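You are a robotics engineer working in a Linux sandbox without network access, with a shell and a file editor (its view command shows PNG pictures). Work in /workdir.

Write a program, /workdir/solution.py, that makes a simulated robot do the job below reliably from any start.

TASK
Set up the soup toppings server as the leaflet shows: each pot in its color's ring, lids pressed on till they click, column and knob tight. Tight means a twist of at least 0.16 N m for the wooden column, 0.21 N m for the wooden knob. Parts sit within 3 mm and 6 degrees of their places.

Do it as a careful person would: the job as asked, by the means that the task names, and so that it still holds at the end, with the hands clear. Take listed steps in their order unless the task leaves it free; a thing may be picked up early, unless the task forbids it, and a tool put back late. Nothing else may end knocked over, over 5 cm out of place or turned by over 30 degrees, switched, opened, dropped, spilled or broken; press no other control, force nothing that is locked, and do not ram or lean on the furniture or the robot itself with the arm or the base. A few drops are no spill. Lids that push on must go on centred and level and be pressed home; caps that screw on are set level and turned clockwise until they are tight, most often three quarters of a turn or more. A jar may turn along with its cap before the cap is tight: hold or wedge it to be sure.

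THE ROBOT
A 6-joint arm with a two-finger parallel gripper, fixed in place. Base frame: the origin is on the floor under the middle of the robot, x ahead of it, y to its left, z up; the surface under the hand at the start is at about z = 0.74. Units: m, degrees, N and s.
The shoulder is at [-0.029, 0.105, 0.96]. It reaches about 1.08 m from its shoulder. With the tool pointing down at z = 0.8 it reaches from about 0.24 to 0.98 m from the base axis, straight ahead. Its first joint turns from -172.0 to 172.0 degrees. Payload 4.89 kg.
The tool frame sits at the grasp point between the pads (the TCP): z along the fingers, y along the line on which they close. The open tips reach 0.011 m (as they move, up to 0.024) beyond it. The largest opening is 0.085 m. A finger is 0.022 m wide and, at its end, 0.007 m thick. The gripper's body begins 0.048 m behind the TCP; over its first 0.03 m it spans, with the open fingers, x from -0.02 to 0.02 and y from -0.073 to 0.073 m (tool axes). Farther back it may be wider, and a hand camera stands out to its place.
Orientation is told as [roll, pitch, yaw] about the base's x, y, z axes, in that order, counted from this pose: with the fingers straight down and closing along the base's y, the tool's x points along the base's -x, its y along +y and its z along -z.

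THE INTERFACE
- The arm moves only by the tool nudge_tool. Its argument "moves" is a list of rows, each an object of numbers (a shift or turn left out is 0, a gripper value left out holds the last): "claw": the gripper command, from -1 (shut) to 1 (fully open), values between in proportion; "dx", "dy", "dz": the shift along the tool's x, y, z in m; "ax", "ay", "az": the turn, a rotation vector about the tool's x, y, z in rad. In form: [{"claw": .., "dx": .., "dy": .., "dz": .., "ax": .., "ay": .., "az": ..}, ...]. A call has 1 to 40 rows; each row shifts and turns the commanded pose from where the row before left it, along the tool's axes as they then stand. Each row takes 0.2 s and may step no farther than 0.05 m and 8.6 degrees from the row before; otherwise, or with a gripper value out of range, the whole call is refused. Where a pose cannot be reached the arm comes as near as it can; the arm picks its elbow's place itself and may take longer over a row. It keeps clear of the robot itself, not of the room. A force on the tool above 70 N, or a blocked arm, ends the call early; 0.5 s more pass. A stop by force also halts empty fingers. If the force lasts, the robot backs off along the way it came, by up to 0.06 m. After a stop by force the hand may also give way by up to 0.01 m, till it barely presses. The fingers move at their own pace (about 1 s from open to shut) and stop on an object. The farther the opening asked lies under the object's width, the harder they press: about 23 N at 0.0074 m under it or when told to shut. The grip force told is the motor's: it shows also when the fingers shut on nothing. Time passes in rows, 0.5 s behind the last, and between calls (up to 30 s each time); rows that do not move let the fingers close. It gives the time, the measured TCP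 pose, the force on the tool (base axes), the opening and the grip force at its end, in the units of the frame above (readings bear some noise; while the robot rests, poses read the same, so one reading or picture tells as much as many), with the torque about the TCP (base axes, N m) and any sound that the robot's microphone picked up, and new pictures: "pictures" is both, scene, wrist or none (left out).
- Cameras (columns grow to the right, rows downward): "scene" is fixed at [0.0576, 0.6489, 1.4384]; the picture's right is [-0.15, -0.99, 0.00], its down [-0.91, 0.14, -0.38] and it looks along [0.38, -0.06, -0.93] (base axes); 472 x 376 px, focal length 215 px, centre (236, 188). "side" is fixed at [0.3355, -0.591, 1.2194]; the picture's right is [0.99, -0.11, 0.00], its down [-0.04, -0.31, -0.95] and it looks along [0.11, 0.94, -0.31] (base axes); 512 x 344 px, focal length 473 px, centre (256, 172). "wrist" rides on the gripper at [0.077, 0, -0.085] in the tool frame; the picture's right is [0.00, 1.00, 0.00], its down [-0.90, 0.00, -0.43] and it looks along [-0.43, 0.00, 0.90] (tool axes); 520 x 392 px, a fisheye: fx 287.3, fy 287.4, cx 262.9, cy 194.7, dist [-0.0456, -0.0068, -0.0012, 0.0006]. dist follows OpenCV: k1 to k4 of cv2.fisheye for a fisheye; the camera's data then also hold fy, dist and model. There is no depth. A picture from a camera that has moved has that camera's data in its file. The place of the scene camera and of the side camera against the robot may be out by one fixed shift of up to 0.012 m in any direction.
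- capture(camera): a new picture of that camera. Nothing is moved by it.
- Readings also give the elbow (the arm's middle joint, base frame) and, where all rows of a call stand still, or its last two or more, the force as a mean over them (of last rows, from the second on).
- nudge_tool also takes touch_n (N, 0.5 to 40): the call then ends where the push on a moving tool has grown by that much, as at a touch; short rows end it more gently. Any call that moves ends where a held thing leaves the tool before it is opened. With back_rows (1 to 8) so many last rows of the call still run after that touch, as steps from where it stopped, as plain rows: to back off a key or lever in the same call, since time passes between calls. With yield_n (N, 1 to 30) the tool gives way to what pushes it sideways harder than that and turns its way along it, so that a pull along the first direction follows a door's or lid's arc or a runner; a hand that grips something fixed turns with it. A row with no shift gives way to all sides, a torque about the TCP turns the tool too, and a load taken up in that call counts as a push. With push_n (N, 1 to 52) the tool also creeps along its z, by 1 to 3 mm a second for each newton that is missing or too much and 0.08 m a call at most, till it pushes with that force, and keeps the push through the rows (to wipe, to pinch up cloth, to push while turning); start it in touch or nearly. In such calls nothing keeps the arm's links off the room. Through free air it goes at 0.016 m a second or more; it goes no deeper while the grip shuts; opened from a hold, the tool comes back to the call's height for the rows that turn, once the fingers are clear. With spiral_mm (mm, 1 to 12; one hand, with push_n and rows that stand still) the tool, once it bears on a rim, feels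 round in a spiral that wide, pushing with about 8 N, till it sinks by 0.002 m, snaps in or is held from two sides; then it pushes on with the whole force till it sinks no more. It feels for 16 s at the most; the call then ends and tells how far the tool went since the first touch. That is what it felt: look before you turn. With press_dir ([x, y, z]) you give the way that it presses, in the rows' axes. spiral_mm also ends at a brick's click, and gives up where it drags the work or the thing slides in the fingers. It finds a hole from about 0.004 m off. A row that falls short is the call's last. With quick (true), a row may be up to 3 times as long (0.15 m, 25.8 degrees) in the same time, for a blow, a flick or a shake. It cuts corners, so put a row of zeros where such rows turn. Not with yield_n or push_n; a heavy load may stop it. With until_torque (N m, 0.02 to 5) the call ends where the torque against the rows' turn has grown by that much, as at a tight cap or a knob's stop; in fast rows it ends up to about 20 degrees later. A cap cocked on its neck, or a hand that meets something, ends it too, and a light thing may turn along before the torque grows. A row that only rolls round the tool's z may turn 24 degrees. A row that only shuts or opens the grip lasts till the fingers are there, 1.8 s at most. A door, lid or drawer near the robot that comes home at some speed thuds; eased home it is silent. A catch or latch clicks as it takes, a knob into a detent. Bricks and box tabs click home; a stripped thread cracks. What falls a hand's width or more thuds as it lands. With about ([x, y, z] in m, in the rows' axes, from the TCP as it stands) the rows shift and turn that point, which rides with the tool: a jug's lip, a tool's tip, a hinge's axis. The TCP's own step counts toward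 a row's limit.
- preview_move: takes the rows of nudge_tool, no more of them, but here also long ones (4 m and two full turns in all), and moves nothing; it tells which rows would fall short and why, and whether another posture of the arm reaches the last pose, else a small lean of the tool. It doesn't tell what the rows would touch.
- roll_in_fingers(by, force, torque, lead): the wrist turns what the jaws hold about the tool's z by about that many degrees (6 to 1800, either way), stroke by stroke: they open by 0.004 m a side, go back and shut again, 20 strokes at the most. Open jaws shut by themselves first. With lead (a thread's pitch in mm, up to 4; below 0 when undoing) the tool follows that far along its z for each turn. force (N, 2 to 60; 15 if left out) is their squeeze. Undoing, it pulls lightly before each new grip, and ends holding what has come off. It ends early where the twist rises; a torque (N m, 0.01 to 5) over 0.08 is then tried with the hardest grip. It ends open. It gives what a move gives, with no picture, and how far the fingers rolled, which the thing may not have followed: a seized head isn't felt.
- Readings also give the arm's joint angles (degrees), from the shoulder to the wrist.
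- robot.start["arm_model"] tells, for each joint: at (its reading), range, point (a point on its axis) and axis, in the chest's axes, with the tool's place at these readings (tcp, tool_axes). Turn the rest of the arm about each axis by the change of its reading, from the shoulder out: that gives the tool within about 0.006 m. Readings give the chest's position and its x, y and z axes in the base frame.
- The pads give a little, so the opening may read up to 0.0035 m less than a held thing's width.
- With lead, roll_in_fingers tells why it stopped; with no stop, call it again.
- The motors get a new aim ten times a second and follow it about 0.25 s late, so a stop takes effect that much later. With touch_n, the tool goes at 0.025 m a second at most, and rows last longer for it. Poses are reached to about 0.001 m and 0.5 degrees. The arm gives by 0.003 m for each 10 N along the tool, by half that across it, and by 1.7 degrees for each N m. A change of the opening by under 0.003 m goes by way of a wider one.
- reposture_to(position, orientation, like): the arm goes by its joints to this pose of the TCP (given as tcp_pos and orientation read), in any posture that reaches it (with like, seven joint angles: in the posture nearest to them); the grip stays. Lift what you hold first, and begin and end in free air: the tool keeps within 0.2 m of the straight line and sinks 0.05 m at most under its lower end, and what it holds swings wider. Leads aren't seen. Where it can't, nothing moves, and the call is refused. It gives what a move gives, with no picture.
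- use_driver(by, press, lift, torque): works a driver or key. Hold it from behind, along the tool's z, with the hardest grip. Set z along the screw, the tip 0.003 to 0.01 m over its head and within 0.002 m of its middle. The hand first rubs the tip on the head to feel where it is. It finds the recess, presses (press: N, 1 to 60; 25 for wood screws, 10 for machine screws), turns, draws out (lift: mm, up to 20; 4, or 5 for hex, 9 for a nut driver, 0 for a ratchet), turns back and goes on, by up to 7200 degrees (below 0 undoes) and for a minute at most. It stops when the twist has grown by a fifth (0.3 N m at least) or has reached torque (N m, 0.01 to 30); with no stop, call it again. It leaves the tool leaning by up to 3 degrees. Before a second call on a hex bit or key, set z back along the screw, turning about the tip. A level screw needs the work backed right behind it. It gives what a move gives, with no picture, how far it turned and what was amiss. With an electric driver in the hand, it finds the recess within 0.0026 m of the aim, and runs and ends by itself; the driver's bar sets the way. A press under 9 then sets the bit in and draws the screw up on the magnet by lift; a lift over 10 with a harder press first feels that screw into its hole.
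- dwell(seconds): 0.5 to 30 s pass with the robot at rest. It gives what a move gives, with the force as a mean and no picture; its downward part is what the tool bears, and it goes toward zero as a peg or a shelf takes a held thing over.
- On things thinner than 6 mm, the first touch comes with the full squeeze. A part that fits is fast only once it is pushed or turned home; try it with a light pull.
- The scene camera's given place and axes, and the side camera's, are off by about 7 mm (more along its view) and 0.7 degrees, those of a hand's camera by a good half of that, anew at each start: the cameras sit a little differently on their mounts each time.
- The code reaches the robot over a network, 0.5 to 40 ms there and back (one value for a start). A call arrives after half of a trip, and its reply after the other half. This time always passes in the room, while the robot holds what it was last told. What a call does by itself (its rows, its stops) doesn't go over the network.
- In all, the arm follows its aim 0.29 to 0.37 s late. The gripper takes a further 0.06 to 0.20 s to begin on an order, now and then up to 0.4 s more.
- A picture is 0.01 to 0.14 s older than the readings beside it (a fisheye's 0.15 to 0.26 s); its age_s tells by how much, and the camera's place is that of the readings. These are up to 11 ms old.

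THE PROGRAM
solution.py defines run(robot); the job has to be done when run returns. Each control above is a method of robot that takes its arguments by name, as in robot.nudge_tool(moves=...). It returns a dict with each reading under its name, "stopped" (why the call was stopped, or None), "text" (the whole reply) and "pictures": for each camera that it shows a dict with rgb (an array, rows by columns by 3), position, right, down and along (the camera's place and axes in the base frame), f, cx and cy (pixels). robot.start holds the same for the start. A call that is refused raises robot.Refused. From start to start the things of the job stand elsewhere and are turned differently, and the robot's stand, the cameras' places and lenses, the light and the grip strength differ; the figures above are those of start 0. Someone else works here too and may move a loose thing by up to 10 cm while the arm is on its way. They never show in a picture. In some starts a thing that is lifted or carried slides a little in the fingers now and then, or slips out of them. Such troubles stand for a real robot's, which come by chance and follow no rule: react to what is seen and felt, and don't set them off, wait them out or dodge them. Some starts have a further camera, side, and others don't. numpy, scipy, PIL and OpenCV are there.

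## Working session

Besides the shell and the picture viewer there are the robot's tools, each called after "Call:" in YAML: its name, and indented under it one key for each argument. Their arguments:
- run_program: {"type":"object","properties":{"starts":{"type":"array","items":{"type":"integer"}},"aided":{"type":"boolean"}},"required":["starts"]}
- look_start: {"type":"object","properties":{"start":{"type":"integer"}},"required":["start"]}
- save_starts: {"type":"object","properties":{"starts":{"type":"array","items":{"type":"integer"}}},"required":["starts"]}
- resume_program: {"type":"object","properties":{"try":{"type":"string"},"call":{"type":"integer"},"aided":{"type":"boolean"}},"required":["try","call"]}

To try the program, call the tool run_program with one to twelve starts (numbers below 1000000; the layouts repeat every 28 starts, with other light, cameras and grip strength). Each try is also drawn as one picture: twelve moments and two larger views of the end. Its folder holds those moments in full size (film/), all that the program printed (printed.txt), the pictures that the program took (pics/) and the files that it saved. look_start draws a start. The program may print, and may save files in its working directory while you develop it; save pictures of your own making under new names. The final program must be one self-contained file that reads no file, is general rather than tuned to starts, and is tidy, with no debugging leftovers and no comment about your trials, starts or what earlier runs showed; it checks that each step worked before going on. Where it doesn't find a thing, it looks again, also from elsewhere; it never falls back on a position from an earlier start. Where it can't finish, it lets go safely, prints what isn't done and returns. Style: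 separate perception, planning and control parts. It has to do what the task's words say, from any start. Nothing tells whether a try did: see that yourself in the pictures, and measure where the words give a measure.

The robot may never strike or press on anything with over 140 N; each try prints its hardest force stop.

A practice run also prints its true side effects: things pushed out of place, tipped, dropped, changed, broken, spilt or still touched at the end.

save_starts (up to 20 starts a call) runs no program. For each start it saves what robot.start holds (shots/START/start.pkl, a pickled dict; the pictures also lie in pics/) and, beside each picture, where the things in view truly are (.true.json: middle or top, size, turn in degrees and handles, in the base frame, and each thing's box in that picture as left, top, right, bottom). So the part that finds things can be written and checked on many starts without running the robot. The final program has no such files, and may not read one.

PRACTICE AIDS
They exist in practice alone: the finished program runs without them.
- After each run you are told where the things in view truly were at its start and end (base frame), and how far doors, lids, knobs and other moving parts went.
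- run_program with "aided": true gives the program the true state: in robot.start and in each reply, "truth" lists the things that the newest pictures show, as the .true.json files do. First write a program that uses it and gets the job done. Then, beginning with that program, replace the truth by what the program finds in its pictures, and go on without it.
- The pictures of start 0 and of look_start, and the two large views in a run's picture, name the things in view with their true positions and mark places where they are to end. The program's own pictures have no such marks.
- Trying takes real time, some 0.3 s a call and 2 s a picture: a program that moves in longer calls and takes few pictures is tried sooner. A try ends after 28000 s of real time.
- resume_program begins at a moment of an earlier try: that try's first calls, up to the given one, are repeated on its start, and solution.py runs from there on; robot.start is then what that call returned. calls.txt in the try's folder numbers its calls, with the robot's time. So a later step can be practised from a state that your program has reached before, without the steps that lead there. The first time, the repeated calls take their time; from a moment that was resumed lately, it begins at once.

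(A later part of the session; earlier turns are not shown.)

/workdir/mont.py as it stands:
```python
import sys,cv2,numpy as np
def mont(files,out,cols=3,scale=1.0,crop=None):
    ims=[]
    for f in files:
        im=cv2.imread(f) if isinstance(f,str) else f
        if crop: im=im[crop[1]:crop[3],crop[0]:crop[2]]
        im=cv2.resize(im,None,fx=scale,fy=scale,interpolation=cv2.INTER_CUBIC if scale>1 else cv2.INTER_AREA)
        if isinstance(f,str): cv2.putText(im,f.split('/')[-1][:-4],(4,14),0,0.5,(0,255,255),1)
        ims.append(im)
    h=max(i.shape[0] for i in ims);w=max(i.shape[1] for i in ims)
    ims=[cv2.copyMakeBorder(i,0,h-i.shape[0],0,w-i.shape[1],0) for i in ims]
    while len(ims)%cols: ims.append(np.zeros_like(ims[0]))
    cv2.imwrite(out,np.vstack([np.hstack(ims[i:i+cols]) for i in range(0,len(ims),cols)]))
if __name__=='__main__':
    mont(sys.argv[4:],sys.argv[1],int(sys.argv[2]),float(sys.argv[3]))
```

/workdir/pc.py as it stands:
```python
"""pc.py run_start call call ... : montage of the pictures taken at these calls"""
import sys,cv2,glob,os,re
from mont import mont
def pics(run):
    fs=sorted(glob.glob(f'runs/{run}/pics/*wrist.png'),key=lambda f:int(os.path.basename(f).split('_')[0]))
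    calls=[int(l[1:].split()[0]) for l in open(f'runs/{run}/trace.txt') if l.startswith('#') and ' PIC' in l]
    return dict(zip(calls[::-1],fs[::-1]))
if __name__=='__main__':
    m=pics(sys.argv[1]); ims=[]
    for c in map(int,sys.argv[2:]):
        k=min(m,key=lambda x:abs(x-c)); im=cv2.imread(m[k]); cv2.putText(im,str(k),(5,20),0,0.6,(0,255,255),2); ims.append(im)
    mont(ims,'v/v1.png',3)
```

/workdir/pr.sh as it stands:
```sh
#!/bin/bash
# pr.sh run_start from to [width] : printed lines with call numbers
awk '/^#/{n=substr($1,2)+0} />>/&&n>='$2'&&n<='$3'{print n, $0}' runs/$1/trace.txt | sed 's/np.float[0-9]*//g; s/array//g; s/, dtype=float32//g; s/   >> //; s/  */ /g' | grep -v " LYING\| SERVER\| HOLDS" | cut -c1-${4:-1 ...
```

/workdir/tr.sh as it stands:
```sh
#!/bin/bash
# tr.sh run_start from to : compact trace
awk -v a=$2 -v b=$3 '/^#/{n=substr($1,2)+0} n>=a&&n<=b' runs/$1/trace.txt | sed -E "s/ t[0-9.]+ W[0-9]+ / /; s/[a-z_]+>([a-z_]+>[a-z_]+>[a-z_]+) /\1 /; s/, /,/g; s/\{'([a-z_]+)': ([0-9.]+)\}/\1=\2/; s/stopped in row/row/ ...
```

Call:
run_program:
  starts: [3,10,18,22,25]
  aided: true

```text
start 3: the program ran to its end; ended at 2240 s after 1172 calls; force stops 0; side effects: none; picture: runs/036_start3/film.png
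truly, at the start (base frame, m): marble server middle [0.396, 0.366, 0.765], turned -144.0 degrees; cheese pot middle [0.242, 0.61, 0.772], turned 116.0 degrees; chives pot middle [0.425, 0.915, 0.764], turned -5.0 degrees; bacon pot middle [0.194, 0.887, 0.764], turned -125.0 degrees; croutons pot middle [0.104, 0.772, 0.764], turned -126.0 degrees; carrot pot middle [0.454, 0.578, 0.764], turned -55.0 degrees; onion pot middle [0.229, 0.453, 0.764], turned -164.0 degrees; topping spoon middle [0.29, 0.792, 0.806], turned -45.0 degrees; topping spoon middle [0.35, 0.732, 0.806], turned -45.0 degrees; topping spoon middle [0.41, 0.672, 0.806], turned -45.0 degrees; cracker dish middle [0.588, 0.532, 0.751], turned -56.0 degrees; pot lid middle [0.561, 0.27, 0.754], turned -91.0 degrees; pot lid middle [0.468, 0.13, 0.746], turned -90.0 degrees; pot lid middle [0.785, 0.188, 0.754], turned -116.0 degrees; pot lid middle [0.755, 0.379, 0.753], turned -111.0 degrees; pot lid middle [0.703, 0.092, 0.754], turned 147.0 degrees
truly, at the end (base frame, m): marble server middle [0.396, 0.366, 0.765], turned -145.0 degrees; cheese pot middle [0.336, 0.325, 0.786], turned -147.0 degrees; chives pot middle [0.403, 0.294, 0.786], turned -144.0 degrees; bacon pot middle [0.461, 0.335, 0.786], turned -118.0 degrees; croutons pot middle [0.454, 0.409, 0.786], turned -147.0 degrees; carrot pot middle [0.39, 0.439, 0.786], turned -143.0 degrees; onion pot middle [0.329, 0.396, 0.786], turned -145.0 degrees; topping spoon middle [0.436, 0.456, 0.82], turned -150.0 degrees; topping spoon middle [0.299, 0.357, 0.82], turned -148.0 degrees; topping spoon middle [0.453, 0.286, 0.82], turned -65.0 degrees; cracker dish middle [0.396, 0.366, 0.878], turned -59.0 degrees; pot lid middle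 [0.561, 0.27, 0.754], turned -91.0 degrees; pot lid middle [0.468, 0.13, 0.746], turned -90.0 degrees; pot lid middle [0.785, 0.188, 0.754], turned -116.0 degrees; pot lid middle [0.755, 0.379, 0.753], turned -111.0 degrees; pot lid middle [0.703, 0.092, 0.754], turned 147.0 degrees
#198 Dropped column 8/14 r=0.12
#243 Moved column True
#315 Moved column True
#393 Moved column True
#411 Moved column True
#485 The column took a twist of 0.26 N m.
#524 Dropped knob 13/18 r=0.12
#581 Moved knob True
#604 Moved knob True
#697 The knob took a twist of 0.35 N m.
#747 Dropped spoon 13/16 r=0.12
#785 The spoon is not where it was; looking for it.
#843 Moved spoon True
#1089 Dropped spoon 14/18 r=0.10
#1122 Moved spoon False
calls 1172 pics 245 cpu 183 wall 1281 mem 759

start 10: the program ran to its end; ended at 3067 s after 1357 calls; force stops 0; side effects: none; picture: runs/036_start10/film.png
truly, at the start (base frame, m): marble server middle [0.417, 0.419, 0.765], turned 52.0 degrees; cheese pot middle [0.138, 0.786, 0.764], turned -165.0 degrees; chives pot middle [0.495, 0.906, 0.764], turned -116.0 degrees; bacon pot middle [0.163, 0.53, 0.764], turned -111.0 degrees; croutons pot middle [0.327, 0.626, 0.772], turned 145.0 degrees; carrot pot middle [0.206, 0.835, 0.764], turned -145.0 degrees; onion pot middle [0.341, 0.943, 0.764], turned 154.0 degrees; topping spoon middle [0.325, 0.827, 0.806], turned -45.0 degrees; topping spoon middle [0.385, 0.767, 0.806], turned -45.0 degrees; topping spoon middle [0.445, 0.707, 0.806], turned -45.0 degrees; cracker dish middle [0.795, 0.085, 0.751], turned -146.0 degrees; pot lid middle [0.532, 0.569, 0.746], turned 174.0 degrees; pot lid middle [0.692, 0.173, 0.754], turned -127.0 degrees; pot lid middle [0.482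, 0.215, 0.746], turned 124.0 degrees; pot lid middle [0.682, 0.526, 0.746], turned 127.0 degrees; pot lid middle [0.594, 0.138, 0.746], turned 155.0 degrees
truly, at the end (base frame, m): marble server middle [0.417, 0.419, 0.765], turned 52.0 degrees; cheese pot middle [0.462, 0.476, 0.786], turned 52.0 degrees; chives pot middle [0.389, 0.487, 0.786], turned -138.0 degrees; bacon pot middle [0.346, 0.428, 0.786], turned 53.0 degrees; croutons pot middle [0.372, 0.361, 0.786], turned 30.0 degrees; carrot pot middle [0.444, 0.35, 0.786], turned 53.0 degrees; onion pot middle [0.49, 0.408, 0.786], turned 50.0 degrees; topping spoon middle [0.508, 0.456, 0.82], turned 73.0 degrees; topping spoon middle [0.295, 0.355, 0.757], turned 130.0 degrees; topping spoon middle [0.339, 0.479, 0.82], turned 50.0 degrees; cracker dish middle [0.418, 0.418, 0.878], turned -121.0 degrees; pot lid middle [0.532, 0.569, 0.746], turned 174.0 degrees; pot lid middle [0.692, 0.173, 0.754], turned -127.0 degrees; pot lid middle [0.482, 0.215, 0.746], turned 124.0 degrees; pot lid middle [0.684, 0.534, 0.746], turned 124.0 degrees; pot lid middle [0.594, 0.138, 0.746], turned 155.0 degrees
#191 Dropped column 10/15 r=0.07
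#258 Moved column True
#275 Moved column True
#344 The column took a twist of 0.27 N m.
#460 The knob took a twist of 0.34 N m.
#473 Dropped spoon 6/11 r=0.12
#567 The spoon is not where it was; looking for it.
#591 The spoon is not where it was; looking for it.
#623 The spoon is not where it was; looking for it.
#647 The spoon is not where it was; looking for it.
#684 The spoon is not where it was; looking for it.
#709 The spoon is not where it was; looking for it.
#742 Moved spoon False
#766 The spoon is not where it was; looking for it.
#791 The spoon is not where it was; looking for it.
#829 The spoon is not where it was; looking for it.
#903 The spoon is not where it was; looking for it.
#927 The spoon is not where it was; looking for it.
#1008 The spoon is not where it was; looking for it.
#1027 Moved spoon False
#1093 Dropped spoon 31/42 r=0.06
#1138 The spoon is not where it was; looking for it.
#1158 Moved spoon False
#1178 Moved spoon False
#1217 Gave up: no clear way for the hand
#1232 Dropped spoon 30/36 r=0.13
calls 1357 pics 430 cpu 501 wall 1909 mem 848

start 18: the program ran to its end; ended at 917 s after 526 calls; force stops 0; side effects: none; picture: runs/036_start18/film.png
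truly, at the start (base frame, m): marble server middle [0.41, 0.547, 0.765], turned -43.0 degrees; cheese pot middle [0.243, 0.624, 0.772], turned -137.0 degrees; chives pot middle [0.366, 0.839, 0.764], turned 142.0 degrees; bacon pot middle [0.063, 0.569, 0.764], turned -35.0 degrees; croutons pot middle [0.41, 0.95, 0.764], turned 157.0 degrees; carrot pot middle [0.153, 0.656, 0.772], turned -54.0 degrees; onion pot middle [0.168, 0.43, 0.764], turned -71.0 degrees; topping spoon middle [0.219, 0.863, 0.806], turned -45.0 degrees; topping spoon middle [0.279, 0.803, 0.806], turned -45.0 degrees; topping spoon middle [0.339, 0.742, 0.806], turned -45.0 degrees; cracker dish middle [0.657, 0.433, 0.759], turned 55.0 degrees; pot lid middle [0.34, 0.333, 0.746], turned -21.0 degrees; pot lid middle [0.709, 0.117, 0.746], turned -155.0 degrees; pot lid middle [0.581, 0.149, 0.751], turned 37.0 degrees; pot lid middle [0.784, 0.181, 0.746], turned -76.0 degrees; pot lid middle [0.609, 0.334, 0.754], turned -42.0 degrees
truly, at the end (base frame, m): marble server middle [0.409, 0.547, 0.765], turned -43.0 degrees; cheese pot middle [0.463, 0.496, 0.786], turned -44.0 degrees; chives pot middle [0.479, 0.568, 0.786], turned -47.0 degrees; bacon pot middle [0.425, 0.618, 0.786], turned -40.0 degrees; croutons pot middle [0.356, 0.596, 0.786], turned -49.0 degrees; carrot pot middle [0.34, 0.525, 0.786], turned -45.0 degrees; onion pot middle [0.392, 0.476, 0.786], turned -30.0 degrees; topping spoon middle [0.314, 0.568, 0.82], turned 60.0 degrees; topping spoon middle [0.439, 0.453, 0.82], turned -41.0 degrees; topping spoon middle [0.476, 0.62, 0.82], turned -92.0 degrees; cracker dish middle [0.409, 0.547, 0.878], turned 64.0 degrees; pot lid middle [0.34, 0.333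, 0.746], turned -21.0 degrees; pot lid middle [0.709, 0.117, 0.746], turned -155.0 degrees; pot lid middle [0.581, 0.149, 0.751], turned 37.0 degrees; pot lid middle [0.784, 0.181, 0.746], turned -76.0 degrees; pot lid middle [0.609, 0.334, 0.754], turned -42.0 degrees
#239 The column took a twist of 0.27 N m.
#365 The knob took a twist of 0.37 N m.
#407 Dropped spoon 7/10 r=0.12
#445 The spoon is not where it was; looking for it.
calls 526 pics 102 cpu 70 wall 614 mem 436

start 22: the program ran to its end; ended at 2238 s after 975 calls; force stops 0; side effects: none; picture: runs/036_start22/film.png
truly, at the start (base frame, m): marble server middle [0.367, 0.508, 0.765], turned -42.0 degrees; cheese pot middle [0.041, 0.602, 0.764], turned -162.0 degrees; chives pot middle [0.117, 0.951, 0.764], turned -119.0 degrees; bacon pot middle [0.043, 0.836, 0.764], turned -62.0 degrees; croutons pot middle [0.133, 0.484, 0.764], turned -154.0 degrees; carrot pot middle [0.334, 0.906, 0.764], turned 97.0 degrees; onion pot middle [0.216, 0.738, 0.772], turned -1.0 degrees; topping spoon middle [0.219, 0.863, 0.806], turned -45.0 degrees; topping spoon middle [0.279, 0.803, 0.806], turned -45.0 degrees; topping spoon middle [0.339, 0.742, 0.806], turned -45.0 degrees; cracker dish middle [0.621, 0.417, 0.759], turned 49.0 degrees; pot lid middle [0.747, 0.184, 0.75], turned -155.0 degrees; pot lid middle [0.363, 0.265, 0.746], turned -113.0 degrees; pot lid middle [0.829, 0.332, 0.75], turned -150.0 degrees; pot lid middle [0.642, 0.147, 0.754], turned 102.0 degrees; pot lid middle [0.422, 0.151, 0.746], turned -166.0 degrees
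truly, at the end (base frame, m): marble server middle [0.367, 0.508, 0.765], turned -42.0 degrees; cheese pot middle [0.421, 0.459, 0.786], turned -42.0 degrees; chives pot middle [0.437, 0.53, 0.786], turned -41.0 degrees; bacon pot middle [0.383, 0.58, 0.786], turned -42.0 degrees; croutons pot middle [0.312, 0.556, 0.786], turned -40.0 degrees; carrot pot middle [0.297, 0.485, 0.786], turned -42.0 degrees; onion pot middle [0.351, 0.436, 0.786], turned -44.0 degrees; topping spoon middle [0.239, 0.513, 0.744], turned 175.0 degrees; topping spoon middle [0.432, 0.582, 0.82], turned 150.0 degrees; topping spoon middle [0.398, 0.415, 0.82], turned 11.0 degrees; cracker dish middle [0.454, 0.372, 0.751], turned -69.0 degrees; pot lid middle [0.747, 0.184, 0.75], turned -155.0 degrees; pot lid middle [0.363, 0.265, 0.746], turned -113.0 degrees; pot lid middle [0.829, 0.332, 0.75], turned -150.0 degrees; pot lid middle [0.642, 0.147, 0.754], turned 102.0 degrees; pot lid middle [0.422, 0.151, 0.746], turned -166.0 degrees
#224 The column took a twist of 0.27 N m.
#238 Dropped dish 8/12 r=0.08
#438 Gave up: the dish cannot be gripped where it is
#449 Dropped spoon 9/12 r=0.13
#481 Moved spoon False
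#505 Moved spoon False
#587 Dropped spoon 8/11 r=0.12
#619 Moved spoon False
#637 Moved spoon False
#662 Moved spoon False
#687 Moved spoon False
#712 Moved spoon False
#737 Moved spoon False
#762 Moved spoon False
#787 Moved spoon False
#812 Gave up: the spoon cannot be gripped where it is
#825 Dropped spoon 7/14 r=0.06
#857 The spoon is not where it was; looking for it.
#937 Moved spoon True
calls 975 pics 316 cpu 294 wall 1321 mem 853

start 25: the program ran to its end; ended at 1286 s after 685 calls; force stops 0; side effects: none; picture: runs/036_start25/film.png
truly, at the start (base frame, m): marble server middle [0.46, 0.427, 0.765], turned -48.0 degrees; cheese pot middle [0.173, 0.685, 0.772], turned -4.0 degrees; chives pot middle [0.296, 0.309, 0.764], turned -32.0 degrees; bacon pot middle [0.093, 0.57, 0.77], turned 86.0 degrees; croutons pot middle [0.254, 0.486, 0.772], turned 82.0 degrees; carrot pot middle [0.139, 0.455, 0.764], turned -73.0 degrees; onion pot middle [0.148, 0.803, 0.764], turned -40.0 degrees; topping spoon middle [0.255, 0.757, 0.806], turned -45.0 degrees; topping spoon middle [0.315, 0.696, 0.806], turned -45.0 degrees; topping spoon middle [0.375, 0.636, 0.806], turned -45.0 degrees; cracker dish middle [0.391, 0.211, 0.751], turned 132.0 degrees; pot lid middle [0.525, 0.204, 0.754], turned -45.0 degrees; pot lid middle [0.698, 0.122, 0.754], turned 154.0 degrees; pot lid middle [0.578, 0.019, 0.746], turned -74.0 degrees; pot lid middle [0.641, 0.223, 0.754], turned 124.0 degrees; pot lid middle [0.433, 0.038, 0.746], turned -145.0 degrees
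truly, at the end (base frame, m): marble server middle [0.46, 0.427, 0.765], turned -48.0 degrees; cheese pot middle [0.51, 0.373, 0.786], turned -44.0 degrees; chives pot middle [0.531, 0.442, 0.786], turned -45.0 degrees; bacon pot middle [0.482, 0.496, 0.786], turned 43.0 degrees; croutons pot middle [0.411, 0.481, 0.786], turned -45.0 degrees; carrot pot middle [0.388, 0.411, 0.786], turned 1.0 degrees; onion pot middle [0.439, 0.357, 0.786], turned -46.0 degrees; topping spoon middle [0.366, 0.457, 0.82], turned 65.0 degrees; topping spoon middle [0.481, 0.331, 0.82], turned 157.0 degrees; topping spoon middle [0.532, 0.493, 0.82], turned -97.0 degrees; cracker dish middle [0.46, 0.428, 0.878], turned 140.0 degrees; pot lid middle [0.525, 0.204, 0.754], turned -45.0 degrees; pot lid middle [0.698, 0.122, 0.754], turned 154.0 degrees; pot lid middle [0.578, 0.019, 0.746], turned -74.0 degrees; pot lid middle [0.641, 0.223, 0.754], turned 124.0 degrees; pot lid middle [0.433, 0.038, 0.746], turned -145.0 degrees
#124 The green pot is not where it was; looking for it.
#273 The column took a twist of 0.26 N m.
#306 Dropped knob 7/17 r=0.14
#370 Moved knob True
#388 Moved knob True
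#482 The knob took a twist of 0.36 N m.
#522 Dropped spoon 8/11 r=0.12
#620 Dropped spoon 12/16 r=0.07
calls 685 pics 150 cpu 107 wall 801 mem 445
```

```bash
cd /workdir; ./pr.sh 036_start22 587 812 | grep -v "PERCH \|GRIP spoon \(lay\|stand\).*None" | head -50; python3 pc.py 036_start22 600 606 612 616 655 805
```

```text
587 Dropped spoon 8/11 r=0.12
587 The spoon slipped out of the fingers; looking for it.
593 BOWL 136 0.21 [2.4 1.2 0. ]
597 BOWL 14 0.22 [ 2.4 -1.2 0. ]
601 BOWL 126 0.3 [-1.5 -1.5 0. ]
613 WHERE spoon ['[0.242 0.511 0.744] t90 m0.47']
619 EXAMINE spoon [0.2458 0.5684 0.7442] [ 0.2 2. -0. ] t90 m0.50
619 INBOWL 0.61
619 GRIP spoon seat None
619 GRIP spoon seat None
619 Moved spoon False
631 WHERE spoon ['[0.242 0.512 0.745] t89 m0.48']
637 EXAMINE spoon [0.2464 0.5692 0.7442] [-0.6 -0. 0.1] t90 m0.42
637 INBOWL 0.62
637 GRIP spoon seat None
637 GRIP spoon seat None
637 Moved spoon False
656 WHERE spoon ['[0.242 0.512 0.746] t91 m0.50', '[0.279 0.802 0.804] t0 m0.32']
662 EXAMINE spoon [0.2445 0.5694 0.7462] [ 1.9 0.6 -2. ] t89 m0.46
662 INBOWL 0.59
662 GRIP spoon seat None
662 GRIP spoon seat None
662 Moved spoon False
681 WHERE spoon []
681 PERCHES spoon ['[0.242 0.512 0.745] t92 m0.48', '[0.246 0.542 0.74 ] t88 m0.35', '[0.247 0.489 0.743] t87 m0.32', '[0.247 0.564 0.743] t86 m0.32']
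687 EXAMINE spoon [0.2448 0.5691 0.7471] [ 2.1 -0.4 -2.9] P t90 m0.37
687 INBOWL 0.61
687 GRIP spoon seat None
687 GRIP spoon seat None
687 Moved spoon False
706 WHERE spoon ['[0.241 0.524 0.746] t88 m0.43', '[0.411 0.806 0.746] t98 m0.33']
712 EXAMINE spoon [0.2454 0.5812 0.7442] [-0.9 0.9 0. ] t90 m0.47
712 INBOWL 0.6
712 GRIP spoon seat None
712 GRIP spoon seat None
712 Moved spoon False
731 WHERE spoon ['[0.24 0.524 0.746] t89 m0.48']
737 EXAMINE spoon [0.2433 0.5812 0.7449] [ 0.6 1.4 -0.7] t90 m0.46
737 INBOWL 0.62
737 GRIP spoon seat None
737 GRIP spoon seat None
737 Moved spoon False
756 WHERE spoon ['[0.241 0.523 0.744] t91 m0.46', '[0.243 0.569 0.745] t91 m0.36']
762 EXAMINE spoon [0.2433 0.5808 0.7458] [ 1.5 -0.1 -1.1] t90 m0.39
762 INBOWL 0.59
762 GRIP spoon seat None
762 GRIP spoon seat None
762 Moved spoon False
781 WHERE spoon ['[0.24 0.53 0.745] t89 m0.41']
787 EXAMINE spoon [0.2453 0.5868 0.7442] [-1.2 1.4 0. ] t89 m0.48
```

View /workdir/v/v1.png

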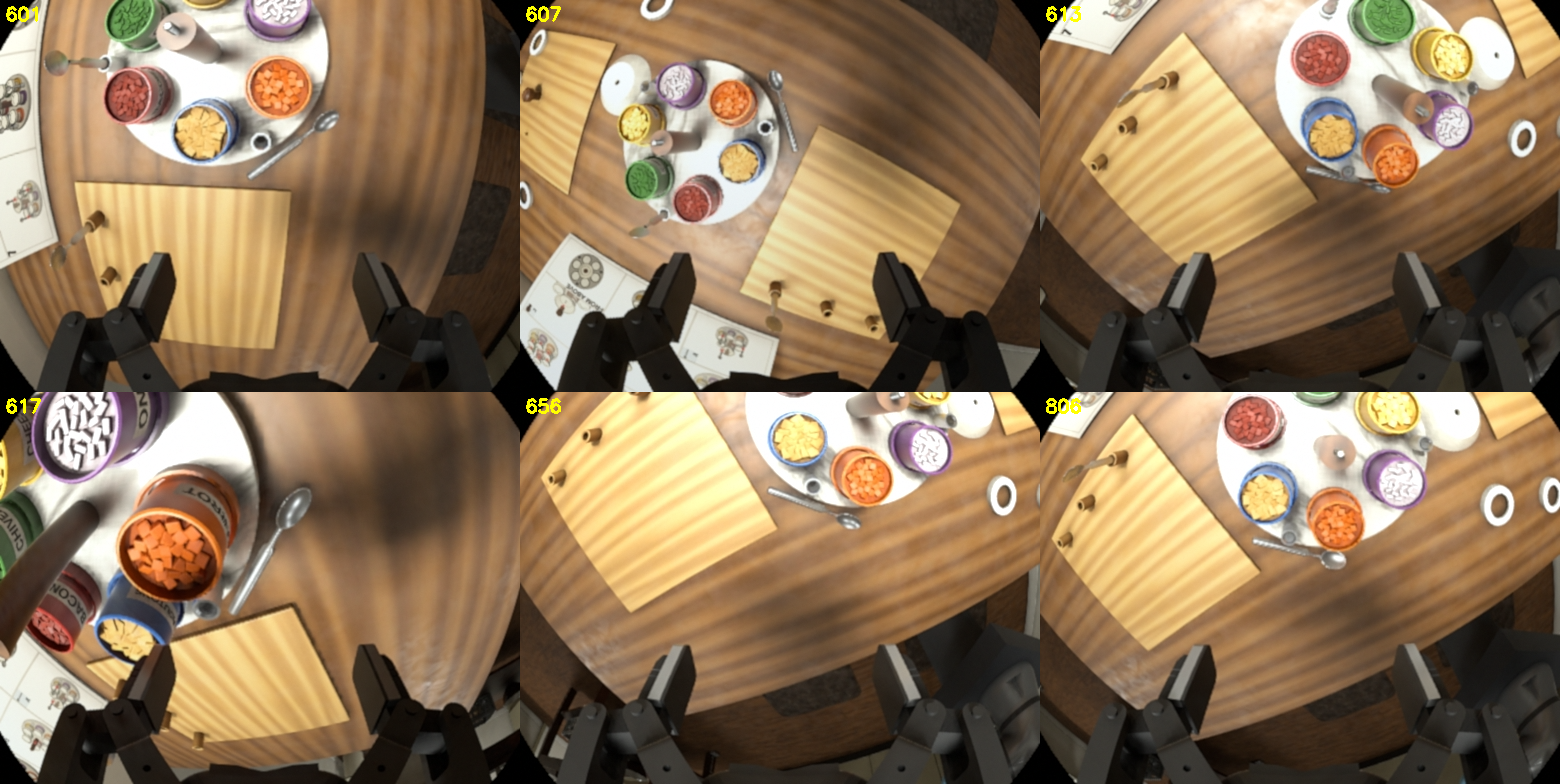

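```bash
cd /workdir; cat src/h_planner.py
```

```text
# ======================================================================================
# Planning: grips, view points and routes
# ======================================================================================

FULL_OPENING = 0.085
PAD_WIDTH = 0.022
WRIST_RADIUS = 0.065
HAND_CAMERA = np.array([0.077, 0.0, -0.085])
CLEAR_SIGHT = unit([-0.30, 0.0, 0.95])      # the hand camera's line of sight that the fingers hide least
STANDOFF = 0.07                             # a grip is approached, and left, from this far along the tool
LIFT = 0.035                                # a part is first lifted straight up by this much
HOVER = 0.025                               # and is looked at this far over where it goes in
DRAGS = (0.06, 0.02)                        # a part that is hemmed in is drawn this far into the open
LAYINGS = ("lay", "lay by its ends")
PITCHES = np.array([0, 8, -8, 16, -16, 24, -24, 32, -32, 40, -40, 50, -50])
LYING_PITCHES = np.array([32, -32, 40, -40, 48, -48, 56, -56, 64, -64, 72, -72, 80])
YAWS = np.arange(0, 360, 10)
TURNS = np.array([turn("z", yaw) for yaw in YAWS])


@dataclasses.dataclass
class Handling:
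    """How a kind of part is held and set in its place."""
    width: float          # between the pads
    tips: float           # the fingertips' height over the part's foot
    entry: float          # how far over its seat the part meets its ring, rim, stud or socket
    play: float = 0.001   # how far off the middle it still goes in
    thread: float = 0.0   # how far over its seat its thread stops it
    tight: float = 0.0    # the twist (N m) at which it is tight
    spare: tuple = (0.014, 0.007)   # by how much the fingers may be wider than the part on their way to it
    bite: float = 0.0025  # how much deeper than its entry it must be, to be surely in
    slack: float = 0.0    # how far a long part may slide down through the fingers and still be held

    @property
    def release(self):
        return self.width + 0.007

    @property
    def lift(self):
        return LIFT + self.slack

    @property
    def hover(self):
        return self.entry + HOVER + self.slack


HANDLING = {
    "pot": Handling(0.050, 0.027, 0.010),
    "lid": Handling(0.0586, 0.0015, 0.0078),
    "column": Handling(0.024, 0.076, 0.010, thread=0.004, tight=0.16),
    "dish": Handling(0.005, 0.0105, 0.016, spare=(0.011,)),
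    "knob": Handling(0.028, 0.025, 0.012, thread=0.007, tight=0.21),
    "spoon": Handling(0.009, 0.052, 0.028, play=0.0022, spare=(0.023,), bite=0.006, slack=0.04),
}


@dataclasses.dataclass
class Grip:
    tool: np.ndarray      # the tool's pose in the part's frame
    opening: float        # on the way to the part
    turn: np.ndarray      # how the part will be turned on its seat
    cost: float


def side_grip(kind, pitch, tips, lying=False):
    """The tool's pose in the part's frame with the pads on both sides of the part, leaning by pitch from its axis."""
    width, side = HANDLING[kind].width, np.sign(pitch)
    back = shift(z=-fingertip_reach(width))
    if lying:
        # The pads' lower corner reaches past the part's axis, but not down to the table.
        past = min(width / 2 - 0.0015, 0.008)
        return tool_pose((-side * past, 0, tips + 0.006), 0, pitch) @ shift(-side * PAD_WIDTH / 2) @ back
    if kind == "spoon":
        return tool_pose(tips * UP, 0, pitch) @ back
    # Leaning pads meet a broad part near their lower corner.
    tips += 0.004 * abs(np.sin(np.radians(pitch)))
    return tool_pose(tips * UP, 0, pitch) @ shift(side * 0.007 * min(abs(pitch) / 15, 1)) @ back


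# A spoon in its socket is turned by its bowl, where the hand is clear of the dish.
BOWL_GRIPS = TURNS[YAWS % 180 == 0] @ side_grip("spoon", 0, 0.094)
BOWL_THICKNESS = 0.005


def grip_table(takes, leaves):
    """Each style of grip at every yaw: the tool's poses in the part's frame and in the frame of its next place."""
    return TURNS @ np.array(takes)[:, None], TURNS @ np.array(leaves)[:, None]


@functools.cache
def standing_grips(kind, lying=False):
    """Grips that take the part as it stands or lies, and stand it upright."""
    handling = HANDLING[kind]
    if kind == "dish":
        wall = shift(0, -0.038, handling.tips) @ POINTING_DOWN @ turn("x", -38)
        styles = [wall @ turn("z", flip) @ shift(z=-fingertip_reach(handling.width)) for flip in (0, 180)]
    else:
        styles = [side_grip(kind, pitch, handling.tips, lying) for pitch in (LYING_PITCHES if lying else PITCHES)]
    return grip_table(styles, styles)


@functools.cache
def overturning_grips(kind):
    """Grips that take an upside-down part low at its side, and set it on its edge past its tipping point
    or, if it is not flat, on its side."""
    shape, takes, leaves = SHAPES[kind], [], []
    tips = max(shape.height - HANDLING[kind].tips - 0.012, 0.0015)
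    overturn = 110 if shape.height < shape.radius else 90
    for pitch in (54, 60, 66, 72):
        take, leave = shape.overturned @ side_grip(kind, pitch, tips), tool_pose((0, 0, 0), 0, pitch - overturn)
        hull = apply(leave @ inverse(take), shape.hull)
        takes.append(take)
        leaves.append(moved(leave, (shape.radius, 0, 0) - hull[np.argmin(hull[:, 2])]))
    return grip_table(takes, leaves)


@functools.cache
def laying_grips(kind, by_ends):
    """Grips that take a lying part from about above, by its ends or anywhere along its shaft, and lay it down again."""
    shape, width = SHAPES[kind], HANDLING[kind].width
    if by_ends:
        over = tool_pose((shape.radius - 0.018, 0, shape.height / 2), 0, 90) @ shift(z=-fingertip_reach(shape.height))
        takes = [over @ turn("z", flip) @ shift(aside) for aside in (0, -0.007, 0.007) for flip in (-90, 90)]
    else:
        shaft, takes = shape.outline[np.abs(shape.outline[:, 0] - width / 2) < 0.001, 1], []
        heights = [shaft.mean()] if shape.stubby else np.arange(0.009, shaft.max() - 0.008, 0.012)
        for height, pitch, flip in itertools.product(heights, (90, 70, 110) if shape.stubby else (90,), (0, 180)):
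            past = min(width / 2 - 0.0015, 0.008) - PAD_WIDTH / 2 * abs(np.cos(np.radians(pitch)))
            takes.append(tool_pose((-past, 0, height), 0, pitch) @ shift(z=-fingertip_reach(width)) @ turn("z", flip))
    laid = shift(z=width / 2) @ lying_stance(shape, 0) @ turn("z", 180)
    return grip_table(takes, laid @ takes)


def handling_of(part, purpose):
    """How the part is handled as it now stands or lies."""
    handling = HANDLING[part.kind]
    if purpose == "lay by its ends":
        return dataclasses.replace(handling, width=part.shape.height)
    # Only the bowl of a spoon that stands has to pass between the fingers.
    return dataclasses.replace(handling, spare=(0.008,)) if part.kind == "spoon" and part.lying else handling


def grips_for(part, purpose):
    """The grips with which to "seat" the part on the server, or to "stand" or "lay" it on a clearing; or None."""
    if part.upside_down:
        return overturning_grips(part.kind) if purpose == "stand" and part.kind != "dish" else None
    if purpose in LAYINGS:
        suits = part.lying and part.shape.height > part.shape.radius and (purpose == "lay" or part.shape.stubby)
        return laying_grips(part.kind, purpose != "lay") if suits else None
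    if part.kind == "spoon" and 60 < lean_of(part.pose) < 89.5:
        return None    # its slant is not known well enough to hit a socket
    if purpose == "seat" and HANDLING[part.kind].tight:
        return None if part.lying else [poses[:1] for poses in standing_grips(part.kind)]
    return standing_grips(part.kind, part.lying)


@functools.cache
def hand_spheres(opening):
    """Spheres (x, y, z, radius) in the tool frame that outline the hand."""
    half, tip = opening / 2, fingertip_reach(opening)
    finger = [(x, half + y, tip - z, 0.0) for x in (-0.011, -0.004, 0.004, 0.011)
              for y, z in ((0, 0), (0.007, 0), (0.014, 0.007), (0.014, 0.017), (0.015, 0.027), (0, 0.013), (0, 0.026))]
    knuckle = np.array([0, half + 0.0165, tip - 0.042, 0.0135])
    top = np.array([0, 0.0495 + 0.07 * opening, -0.065 - 0.3 * opening, 0.0135])
    finger += list(np.linspace(knuckle, top, 6)) + [(0, 0.4 * half + 0.008, -0.048, 0.019), (0, 0.035, -0.08, 0.028)]
    body = [(0, 0, -0.075, 0.028), (0, 0, -0.115, 0.043), (0, 0, -0.155, 0.048), (0, 0, -0.2, 0.055),
            (0.082, 0, -0.098, 0.024), (0.055, 0, -0.117, 0.022), (-0.042, 0, -0.097, 0.02), (-0.042, 0, -0.115, 0.02)]
    return np.concatenate([finger, np.array(finger) * (1, -1, 1, 1), body])


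@functools.cache
def fingertip_touches():
    """Tool poses, upright or leaning, at which the lowest edge of the shut fingertips lies at the origin."""
    poses = []
    for pitch, roll in ((0, 0), (20, 0), (-20, 0), (40, 0), (-40, 0), (0, 20), (0, -20), (0, 35), (0, -35)):
        pose = tool_pose((0, 0, 0), 0, pitch, roll)
        hand = apply(pose, hand_spheres(0)[:, :3])
        poses.append(moved(pose, -hand[hand[:, 2] < hand[:, 2].min() + 0.001].mean(axis=0)))
    return (TURNS[::2] @ np.array(poses)[:, None]).reshape(-1, 4, 4)


class Planner:
    """Chooses tool poses and ways that the arm reaches and that keep clear of the scene."""

    MARGIN = 0.015
    OVER_LOOSE_THINGS = 0.045

    def __init__(self, kinematics, scene):
        self.kinematics, self.scene = kinematics, scene

    def clearance(self, poses, opening, part=None, hold=None, floor=0.0):
        """For each pose, how near the hand comes to anything but the part; with hold, the part is in the hand."""
        poses = np.asarray(poses)
        spheres = hand_spheres(round(opening, 3))
        if hold is not None:
            hull = apply(hold, np.r_[part.shape.hull, part.shape.core - HANDLING[part.kind].slack * UP])
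            spheres = np.r_[spheres, np.c_[hull, np.zeros(len(hull))]]
        wrist = self.kinematics.wrist(poses)
        forearm = [wrist[2] + length * unit((self.kinematics.origin - wrist[2]) * (1, 1, 0)) for length in (0.08, 0.16)]
        hand = spheres[:, :3] @ poses[:, :3, :3].transpose(0, 2, 1) + poses[:, None, :3, 3]
        points = np.concatenate([hand, np.stack([*wrist, *forearm], axis=1)], axis=1)
        radii = np.r_[spheres[:, 3], [WRIST_RADIUS] * 5]
        height = (points[..., 2] - radii - np.where(radii > 0, BOARD, 0)).min(axis=1) - self.scene.table - floor
        # The table's height is known well, so the fingertips may come much nearer to it.
        gap = height if floor else height * 10
        room = np.minimum(self.scene.leaflet_distance(points), self.scene.edge_distance(points) + WALL_GAP)
        gap = np.minimum(gap, (room - radii).min(axis=1))
        low_wrist = wrist[0][:, 2] < self.scene.table + 0.25
        for shape, where in self.scene.solids(part):
            reach = np.where(low_wrist, 0.45, 0.2) + shape.radius + shape.height
            near = np.linalg.norm(poses[:, :3, 3] - place_of(where), axis=1) < reach
            distances = shape.distance(apply(inverse(where), points[near])) - radii
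            gap[near] = np.minimum(gap[near], distances.min(axis=1, initial=np.inf))
        return gap

    def is_free(self, pose, opening):
        return self.kinematics.reaches(pose) and self.clearance([pose], opening, floor=0.03)[0] > self.MARGIN

    def _costs(self, tools, usable, part, openings, rise):
        """The cost of each tool pose at the part, with the way along the tool and straight up by rise."""
        tools, costs = tools.reshape(-1, 4, 4), np.full(usable.size, np.inf)
        ways = np.array([tools @ shift(z=-back) for back in (0, 0.012, 0.03, STANDOFF)])
        lifts = np.array([raised(tools, height) for height in (0, rise / 2, rise)])
        chosen = usable.ravel() & self.kinematics.reaches(np.r_[ways, lifts]).all(axis=0)
        if chosen.any():
            gaps = [self.clearance(poses[:, chosen].reshape(-1, 4, 4), opening, part).reshape(len(poses), -1)
                    for poses, opening in zip((ways, lifts), openings)]
            gap = np.concatenate(gaps).min(axis=0)
            lean = np.degrees(np.arccos(np.clip(-tools[chosen, 2, 2], -1, 1)))
            costs[chosen] = np.where(gap > 0.001, 8 * np.clip(1 - gap / 0.011, 0, 1) ** 2 + (lean / 20) ** 2, np.inf)
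        return costs.reshape(usable.shape)

    def _pick_costs(self, part, tools, purpose):
        """The cost of taking the part with each of these grips, for each opening of the fingers."""
        handling, picks = handling_of(part, purpose), part.pose @ tools
        usable = np.ones(tools.shape[:2], bool)
        if part.kind == "spoon":
            # Steep fingers must have the bowl flat between them.
            usable = (np.abs(tools[..., 2, 2]) < 0.87) | (YAWS % 180 == 0)
        if part.lying:
            hand = hand_spheres(round(handling.width + handling.spare[-1], 3))
            usable &= (picks[..., 2, :3] @ hand[:, :3].T).min(axis=-1) + picks[..., 2, 3] > part.lowest
        costs = [self._costs(picks, usable, part, (handling.width + spare, handling.width), handling.lift) + 1.5 * i
                 for i, spare in enumerate(handling.spare)]
        return np.array(costs) + (12 * np.abs(picks[..., 2, 1]) if part.kind != "dish" else 0)

    def choose_grip(self, part, seat, present, shunned=(), purpose="seat"):
        """The best grip that takes the part from where it is to the seat; None if there is none.

        shunned are the tool poses at which the fingers have failed to close on it.
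        """
        handling, grips, on_server = handling_of(part, purpose), grips_for(part, purpose), purpose == "seat"
        if grips is None:
            return None
        tools, leaves = grips
        picks, places, options = part.pose @ tools, seat @ leaves, self._pick_costs(part, tools, purpose)
        pick = options.min(axis=0) + np.abs(self.kinematics.roll(picks) - self.kinematics.roll(present)) / 300
        tips = (0, 0, fingertip_reach(handling.width), 1)
        for tool in shunned:
            near = np.linalg.norm((picks - tool) @ tips, axis=-1) < 0.02
            pick += 20 * (near & (np.abs(picks[..., :3, 1] @ tool[:3, 1]) > 0.85))
        place = self._costs(places, np.ones(pick.shape, bool), part, (handling.release, handling.width), handling.hover)
        if purpose in LAYINGS:
            # It is to lie so that it can be stood up from there.
            laid = [dataclasses.replace(part, pose=pose) for pose in places[0] @ inverse(tools[0, 0])]
            place += [min(self._pick_costs(p, standing_grips(part.kind, True)[0], "stand").min(), 50) for p in laid]
        elif part.kind == "spoon":
            place += 4 * ~shows_handle(np.linalg.inv(tools))
        if on_server and handling.tight:
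            place += (self.kinematics.roll(places) + self.kinematics.roll_limit) / 100
        turned = YAWS[None, :] - YAWS[:, None]
        total = pick[:, :, None] + place[:, None, :]
        total += np.abs(self.kinematics.roll(picks)[:, :, None] - self.kinematics.roll(places)[:, None, :]) / 300
        if on_server and part.kind in ("pot", "spoon"):
            total += 2.5 * (turned != 0)
        style, i, j = np.unravel_index(np.argmin(total), total.shape)
        if not np.isfinite(total[style, i, j]):
            return None
        opening = handling.width + handling.spare[np.argmin(options[:, style, i])]
        return Grip(tools[style, i], opening, leaves[style, j] @ inverse(tools[style, i]), float(total[style, i, j]))

    def choose_turn(self, part, hold, place):
        """How the held part is best turned to be stood on the place; None if the hand cannot get there."""
        handling = HANDLING[part.kind]
        tools = (place @ TURNS @ inverse(hold))[None]
        costs = self._costs(tools, np.ones((1, len(YAWS)), bool), part, (handling.release, handling.width), HOVER)[0]
        return TURNS[np.argmin(costs)] if np.isfinite(costs).any() else None

    def choose_drag(self, part, futile):
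        """A tool pose with the shut fingertips on the part, and the way along which they can draw it
        into the open; or None. futile are the ways that are no use."""
        skin, shares = apply(part.pose, part.shape.skin(0.004)), np.linspace(0, 1, 5)

        def cost(way):
            gaps = self.scene.distance(skin + shares[:, None, None] * way, part)
            far = abs(flat_distance(part.middle + way, self.kinematics.origin) - 0.58)
            tried = sum(angle_between(way, other) < 50 for other in futile)
            brink = self.scene.edge_distance(part.middle + way, front=True) < 0.08
            return (300 * np.mean(gaps == 0) - 300 * np.minimum(gaps.min(axis=1), 0.04).mean()
                    + 30 * far + 20 * tried + 100 * brink)

        ways = sorted((length * heading(yaw) for length in DRAGS for yaw in YAWS[::2]), key=cost)[:4]
        # Where the hand has no room over a long part's middle, it may have over one of its ends.
        for height in (0.5,) if part.shape.stubby else (0.5, 0.85, 0.08):
            spot = apply(part.pose, height * part.shape.height * UP)
            top = skin[np.linalg.norm((skin - spot)[:, :2], axis=1) < 0.01, 2].max(initial=part.lowest)
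            options = []
            for way in ways:
                # The fingertips are set a little ahead, clear of whatever the part lies against.
                tools = frame(np.r_[spot[:2], top + 0.002] + 0.003 * unit(way)) @ fingertip_touches()
                costs = [self._costs(frame(share * way) @ tools, np.ones(len(tools), bool), part, (0, 0), LIFT)
                         for share in shares[::2]]
                costs = np.max(costs, axis=0) + np.abs(self.kinematics.roll(tools)) / 300
                options.append((costs.min() + cost(way), tools[np.argmin(costs)], way))
            best, tool, way = min(options, key=lambda option: option[0])
            if np.isfinite(best):
                return tool, way
        return None

    def roll_room(self, part, tool, angle):
        """By how much of the angle the hand can roll round the part from this pose, with its fingers open."""
        steps = np.linspace(0, angle, int(abs(angle) / 5) + 2)
        poses = np.array([tool @ turn("z", step) for step in steps])
        fine = np.abs(self.kinematics.roll(tool) + steps) <= self.kinematics.roll_limit
        fine &= self.clearance(poses, HANDLING[part.kind].release, part) > 0.002
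        return float(steps[max(np.cumprod(fine).sum() - 1, 0)])

    def choose_stroke(self, part, angle):
        """An upright tool pose on the part from which the hand rolls by as much of the angle as it can."""
        tools = part.pose @ (BOWL_GRIPS if part.kind == "spoon" else standing_grips(part.kind)[0][0])
        tools = tools[self.kinematics.reaches(tools)]
        rooms = np.abs([self.roll_room(part, tool, angle) for tool in tools])
        gaps = self.clearance(tools, HANDLING[part.kind].release, part)
        return tools[np.argmax(rooms + 500 * np.minimum(gaps, 0.01))]

    def choose_clearing(self, part, purpose="stand"):
        """A free, level place within easy reach where a part can be set down; a spoon stands in an empty holder."""
        def room(pose):
            return min(flat_distance(place_of(pose), place_of(where)) - shape.radius
                       for shape, where in self.scene.solids(part) if where is not pose)

        def merit(pose):
            return min(room(pose), 0.12) - 0.3 * abs(flat_distance(place_of(pose), self.kinematics.origin) - 0.58)

        places = self.scene.holders if (part.kind, purpose) == ("spoon", "stand") else self.scene.clearings
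        size = part.shape.height / 2 if purpose in LAYINGS else part.shape.radius
        return max((pose for pose in places if room(pose) > size + 0.004), key=merit,
                   default=shift(*part.middle[:2], part.lowest))

    def viewpoint(self, point, yaw, pitch, roll, distance, part=None):
        """A free tool pose from which the camera looks at the point, as much like the wish as can be; or None.

        If the point is on a part, poses from which other things hide it come last.
        """
        changes, blind = itertools.product((0, -15, 15, -30, 30, -50, 50), (0, -15, 15, -30), (0, 0.04, 0.08, 0.14)), []
        for aside, lean, farther in sorted(changes, key=lambda c: abs(c[0]) / 15 + abs(c[1]) / 10 + c[2] / 0.03):
            tool = tool_pose((0, 0, 0), yaw + aside, pitch + lean, roll)
            tool = moved(tool, point - apply(tool, HAND_CAMERA + (distance + farther) * CLEAR_SIGHT))
            if self.is_free(tool, FULL_OPENING):
                sight = np.linspace(point, apply(tool, HAND_CAMERA), 60)[10:]
                if part is None or self.scene.distance(sight, part).min() > 0.008:
                    return tool
                blind.append(tool)
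        return next(iter(blind), None)

    def beside(self, tool, opening, present):
        """A free pose for a second look at what lies under the tool; or None."""
        poses = [tool @ shift(x, y, -back) for x, y in ((0, 0.07), (0, -0.07), (-0.05, 0), (0.06, 0))
                 for back in (0.04, 0.08)]
        poses[:4] = sorted(poses[:4], key=lambda pose: round(flat_distance(place_of(pose), place_of(present)), 1))
        return next((pose for pose in poses if self.is_free(pose, opening)), None)

    def easier_pose(self, pose, opening, part, hold):
        """A free pose a little way off, where the arm is farther from its limits; or None."""
        poses = np.array([moved(pose, 0.06 * heading(yaw)) for yaw in YAWS])
        poses = poses[self.clearance(poses, opening, part, hold) > self.MARGIN]
        return max(poses, key=self.kinematics.spare, default=None)

    def route(self, start, goal, opening, part=None, hold=None):
        """The corners of a clear way from start to goal, no higher than it must be; None if there is none."""
        kinematics = self.kinematics

        def least(a, b, floor=0.0):
            poses = kinematics.line(a, b, 0.012, 8.0)
            if (kinematics.spare(poses[1:-1]) < 0.004).any():
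                return -np.inf
            return self.clearance(poses, opening, part, hold, floor).min()

        ends = np.minimum(self.clearance([start, goal], opening, part, hold), self.MARGIN) - 0.002
        if flat_distance(place_of(start), place_of(goal)) < 0.1 and least(start, goal) >= ends.min():
            return [goal]
        if least(start, goal, self.OVER_LOOSE_THINGS) >= 2 * self.MARGIN:
            return [goal]
        heights = max(start[2, 3], goal[2, 3]) + np.arange(0, 0.36, 0.02)
        for needed, height in itertools.product((ends, np.minimum(ends, 0.002)), heights):
            first, last = (kinematics.drawn_in(raised(pose, height - pose[2, 3])) for pose in (start, goal))
            if least(start, first) < needed[0] or least(last, goal) < needed[1]:
                continue
            line = kinematics.line(first, last, 0.012, 8.0)
            for bend in (0, 0.12, -0.12, -0.24):
                corners = [first, kinematics.drawn_in(line[len(line) // 2], bend), last] if bend else [first, last]
                if all(least(a, b, self.OVER_LOOSE_THINGS) >= self.MARGIN for a, b in zip(corners, corners[1:])):
                    return corners + [goal]
        return None
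```

```bash
cd /workdir; ./tr.sh 036_start22 637 645 220; ./tr.sh 036_start22 663 670 220 | grep -v GRIP;  ./tr.sh 036_start22 688 695 220| grep -v GRIP; ./tr.sh 036_start22 713 720 220| grep -v GRIP; grep -h "DRAG" runs/03[0-6]*/trace.txt | head
```

```text
#637 look_round>look_from>view [0.2375,0.5075,0.8437] [0.3,-15.2,46.2] F[-0.31,-0.37,0.05] T[-0.04,0.0,-0.01] w0.085 PIC 
 >> EXAMINE spoon [0.2464 0.5692 0.7442] [-0.6 -0. 0.1] t90 m0.42
 >> INBOWL 0.62
 >> GRIP spoon seat None
 >> GRIP spoon seat None
 >> GRIP spoon stand None
 >> GRIP spoon stand None
 >> GRIP spoon lay None
 >> GRIP spoon lay None
 >> GRIP spoon lay by its ends None
 >> GRIP spoon lay by its ends None
 >> Moved spoon False
#638 drag>travel [0.2619,0.5119,0.8422] [-0.4,19.8,-0.2] F[0.0,0.9,0.3] T[-0.02,0.0,-0.01] w0.0 
#639 pick_up>drag touch_n=3 [0.2365,0.5134,0.7847] [0.2,20.2,0.1] F[0.4,-0.7,-0.4] T[0.0,0.0,0.0] w0.0 
#640 pick_up>drag>slide touch_n=2 [0.2366,0.5133,0.773] [0.2,20.2,0.0] F[0.9,0.6,-0.3] T[0.03,0.0,0.01] w0.0 row 8: touch 
#641 install>pick_up>drag {'push_n': 4,'press_dir': [-0.34529819899853464,-0.0032759519980732417,0.9384873051388998]} [0.2373,0.5135,0.7727] [0.2,20.3,0.0] F[-1.27,-0.4,3.35] T[-0.02,-0.03,0.03] w0.0 
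#642 pick_up>drag>slide {'touch_n': 10,'push_n': 4,'press_dir': [-0.34529819899853464,-0.0032759519980732417,0.9384873051388998]} [0.2147,0.522,0.7662] [0.2,20.3,0.1] F[0.5,0.1,1.7] T[-0.01,0.01,-0.01] w0.0 row 11: touch
#643 pick_up>drag>slide [0.2157,0.5219,0.7702] [0.2,20.2,0.1] F[-0.9,0.1,0.1] T[0.01,0.0,0.04] w0.0 
#644 drag>withdraw [0.2397,0.5224,0.8356] [0.2,20.2,0.1] F[-0.3,0.3,-0.1] T[-0.02,0.02,-0.02] w0.0 
#645 look_from>travel [0.1573,0.5586,0.9795] [0.0,-5.0,-43.3] F[-0.7,0.5,-0.6] T[0.03,0.01,0.02] w0.085 
#663 drag>travel [0.2626,0.5098,0.8432] [0.0,19.9,0.1] F[0.2,0.0,-1.1] T[-0.03,-0.02,0.02] w0.0001 
#664 pick_up>drag touch_n=3 [0.2384,0.5089,0.7856] [0.0,19.9,0.2] F[0.0,0.2,0.2] T[0.0,0.02,-0.01] w0.0001 
#665 pick_up>drag>slide touch_n=2 [0.2387,0.5092,0.7747] [0.0,19.9,0.2] F[0.8,0.8,0.1] T[-0.03,0.03,0.02] w0.0001 row 8: touch 
#666 install>pick_up>drag {'push_n': 4,'press_dir': [-0.3403795502130501,-1.0842021724855044e-19,0.9402881270104188]} [0.2387,0.5091,0.7747] [0.0,19.9,0.2] F[-0.59,-0.53,3.28] T[-0.03,0.0,0.0] w0.0001 
#667 pick_up>drag>slide {'touch_n': 10,'push_n': 4,'press_dir': [-0.3403795502130501,-1.0842021724855044e-19,0.9402881270104188]} [0.1922,0.4714,0.7663] [0.0,19.8,0.2] F[1.9,1.0,3.7] T[0.0,-0.06,-0.03] w0.0001 
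#668 pick_up>drag>slide [0.1917,0.471,0.7685] [0.0,19.9,0.2] F[0.3,-0.3,0.0] T[0.0,0.03,0.01] w0.0001 
#669 drag>withdraw [0.2173,0.4717,0.8348] [-0.2,20.3,0.0] F[0.1,-0.1,-0.7] T[-0.01,-0.04,0.02] w0.0001 
#670 look_from>travel [0.1693,0.4998,0.9806] [0.0,-4.9,-46.3] F[0.1,0.3,0.5] T[-0.01,0.02,-0.01] w0.0853 
#688 drag>travel [0.2656,0.514,0.8424] [0.1,19.9,-0.1] F[-0.3,-1.1,0.7] T[0.0,-0.04,0.02] w0.0001 
#689 pick_up>drag touch_n=3 [0.2397,0.5148,0.7858] [0.1,19.9,-0.1] F[0.1,0.3,-0.4] T[0.03,0.01,-0.01] w0.0001 
#690 pick_up>drag>slide touch_n=2 [0.2405,0.5148,0.7752] [0.1,19.9,-0.1] F[0.1,-0.5,1.0] T[-0.04,0.02,0.01] w0.0001 row 8: touch 
#691 install>pick_up>drag {'push_n': 4,'press_dir': [-0.3403795502130501,-0.0016411115401886757,0.9402866948700668]} [0.2405,0.5149,0.7751] [0.1,19.9,-0.1] F[-0.16,-0.52,3.42] T[-0.02,0.01,0.0] w0.0001 
#692 pick_up>drag>slide {'touch_n': 10,'push_n': 4,'press_dir': [-0.3403795502130501,-0.0016411115401886757,0.9402866948700668]} [0.232,0.5571,0.7674] [-0.3,20.1,0.0] F[0.8,0.1,0.6] T[0.01,0.05,-0.01] w0.0001 row 18: tou
#693 pick_up>drag>slide [0.2324,0.5569,0.7715] [-0.3,20.1,0.0] F[0.3,0.6,0.4] T[-0.02,-0.02,-0.01] w0.0001 
#694 drag>withdraw [0.256,0.557,0.8377] [-0.3,20.1,-0.1] F[-0.2,-0.8,0.2] T[-0.02,0.02,0.0] w0.0001 
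#695 look_from>travel [0.2071,0.5979,0.9794] [0.2,-4.9,-47.0] F[-1.0,-0.4,0.8] T[0.02,0.01,-0.02] w0.0852 
#713 drag>travel [0.2602,0.5245,0.8435] [-0.3,19.7,0.0] F[0.0,0.3,-0.2] T[0.03,0.01,0.01] w0.0 
#714 pick_up>drag touch_n=3 [0.2364,0.5251,0.7845] [0.3,20.0,0.3] F[1.1,-0.2,0.5] T[-0.03,0.0,0.01] w0.0 
#715 pick_up>drag>slide touch_n=2 [0.2363,0.5251,0.7741] [0.3,20.1,0.3] F[-0.7,-0.4,0.0] T[0.0,0.01,0.01] w0.0 row 7: touch 
#716 install>pick_up>drag {'push_n': 4,'press_dir': [-0.3436596945856161,-0.004917063538261918,0.9390813792230586]} [0.2359,0.5253,0.7737] [0.3,20.1,0.3] F[-1.17,-0.42,3.24] T[0.0,0.03,0.0] w0.0 
#717 pick_up>drag>slide {'touch_n': 10,'push_n': 4,'press_dir': [-0.3436596945856161,-0.004917063538261918,0.9390813792230586]} [0.1806,0.5461,0.7662] [0.3,19.9,0.3] F[2.0,-1.5,4.6] T[-0.06,-0.02,-0.01] w0.0 
#718 pick_up>drag>slide [0.1802,0.546,0.7689] [0.3,20.0,0.3] F[0.3,-0.1,0.9] T[0.0,0.0,0.0] w0.0 
#719 drag>withdraw [0.2045,0.545,0.8347] [0.3,20.0,0.3] F[0.5,0.6,0.3] T[-0.02,0.01,-0.02] w0.0 
#720 look_from>travel [0.1565,0.572,0.9793] [0.0,-5.0,-43.0] F[-0.8,0.5,0.5] T[0.02,0.01,-0.02] w0.0851 
```

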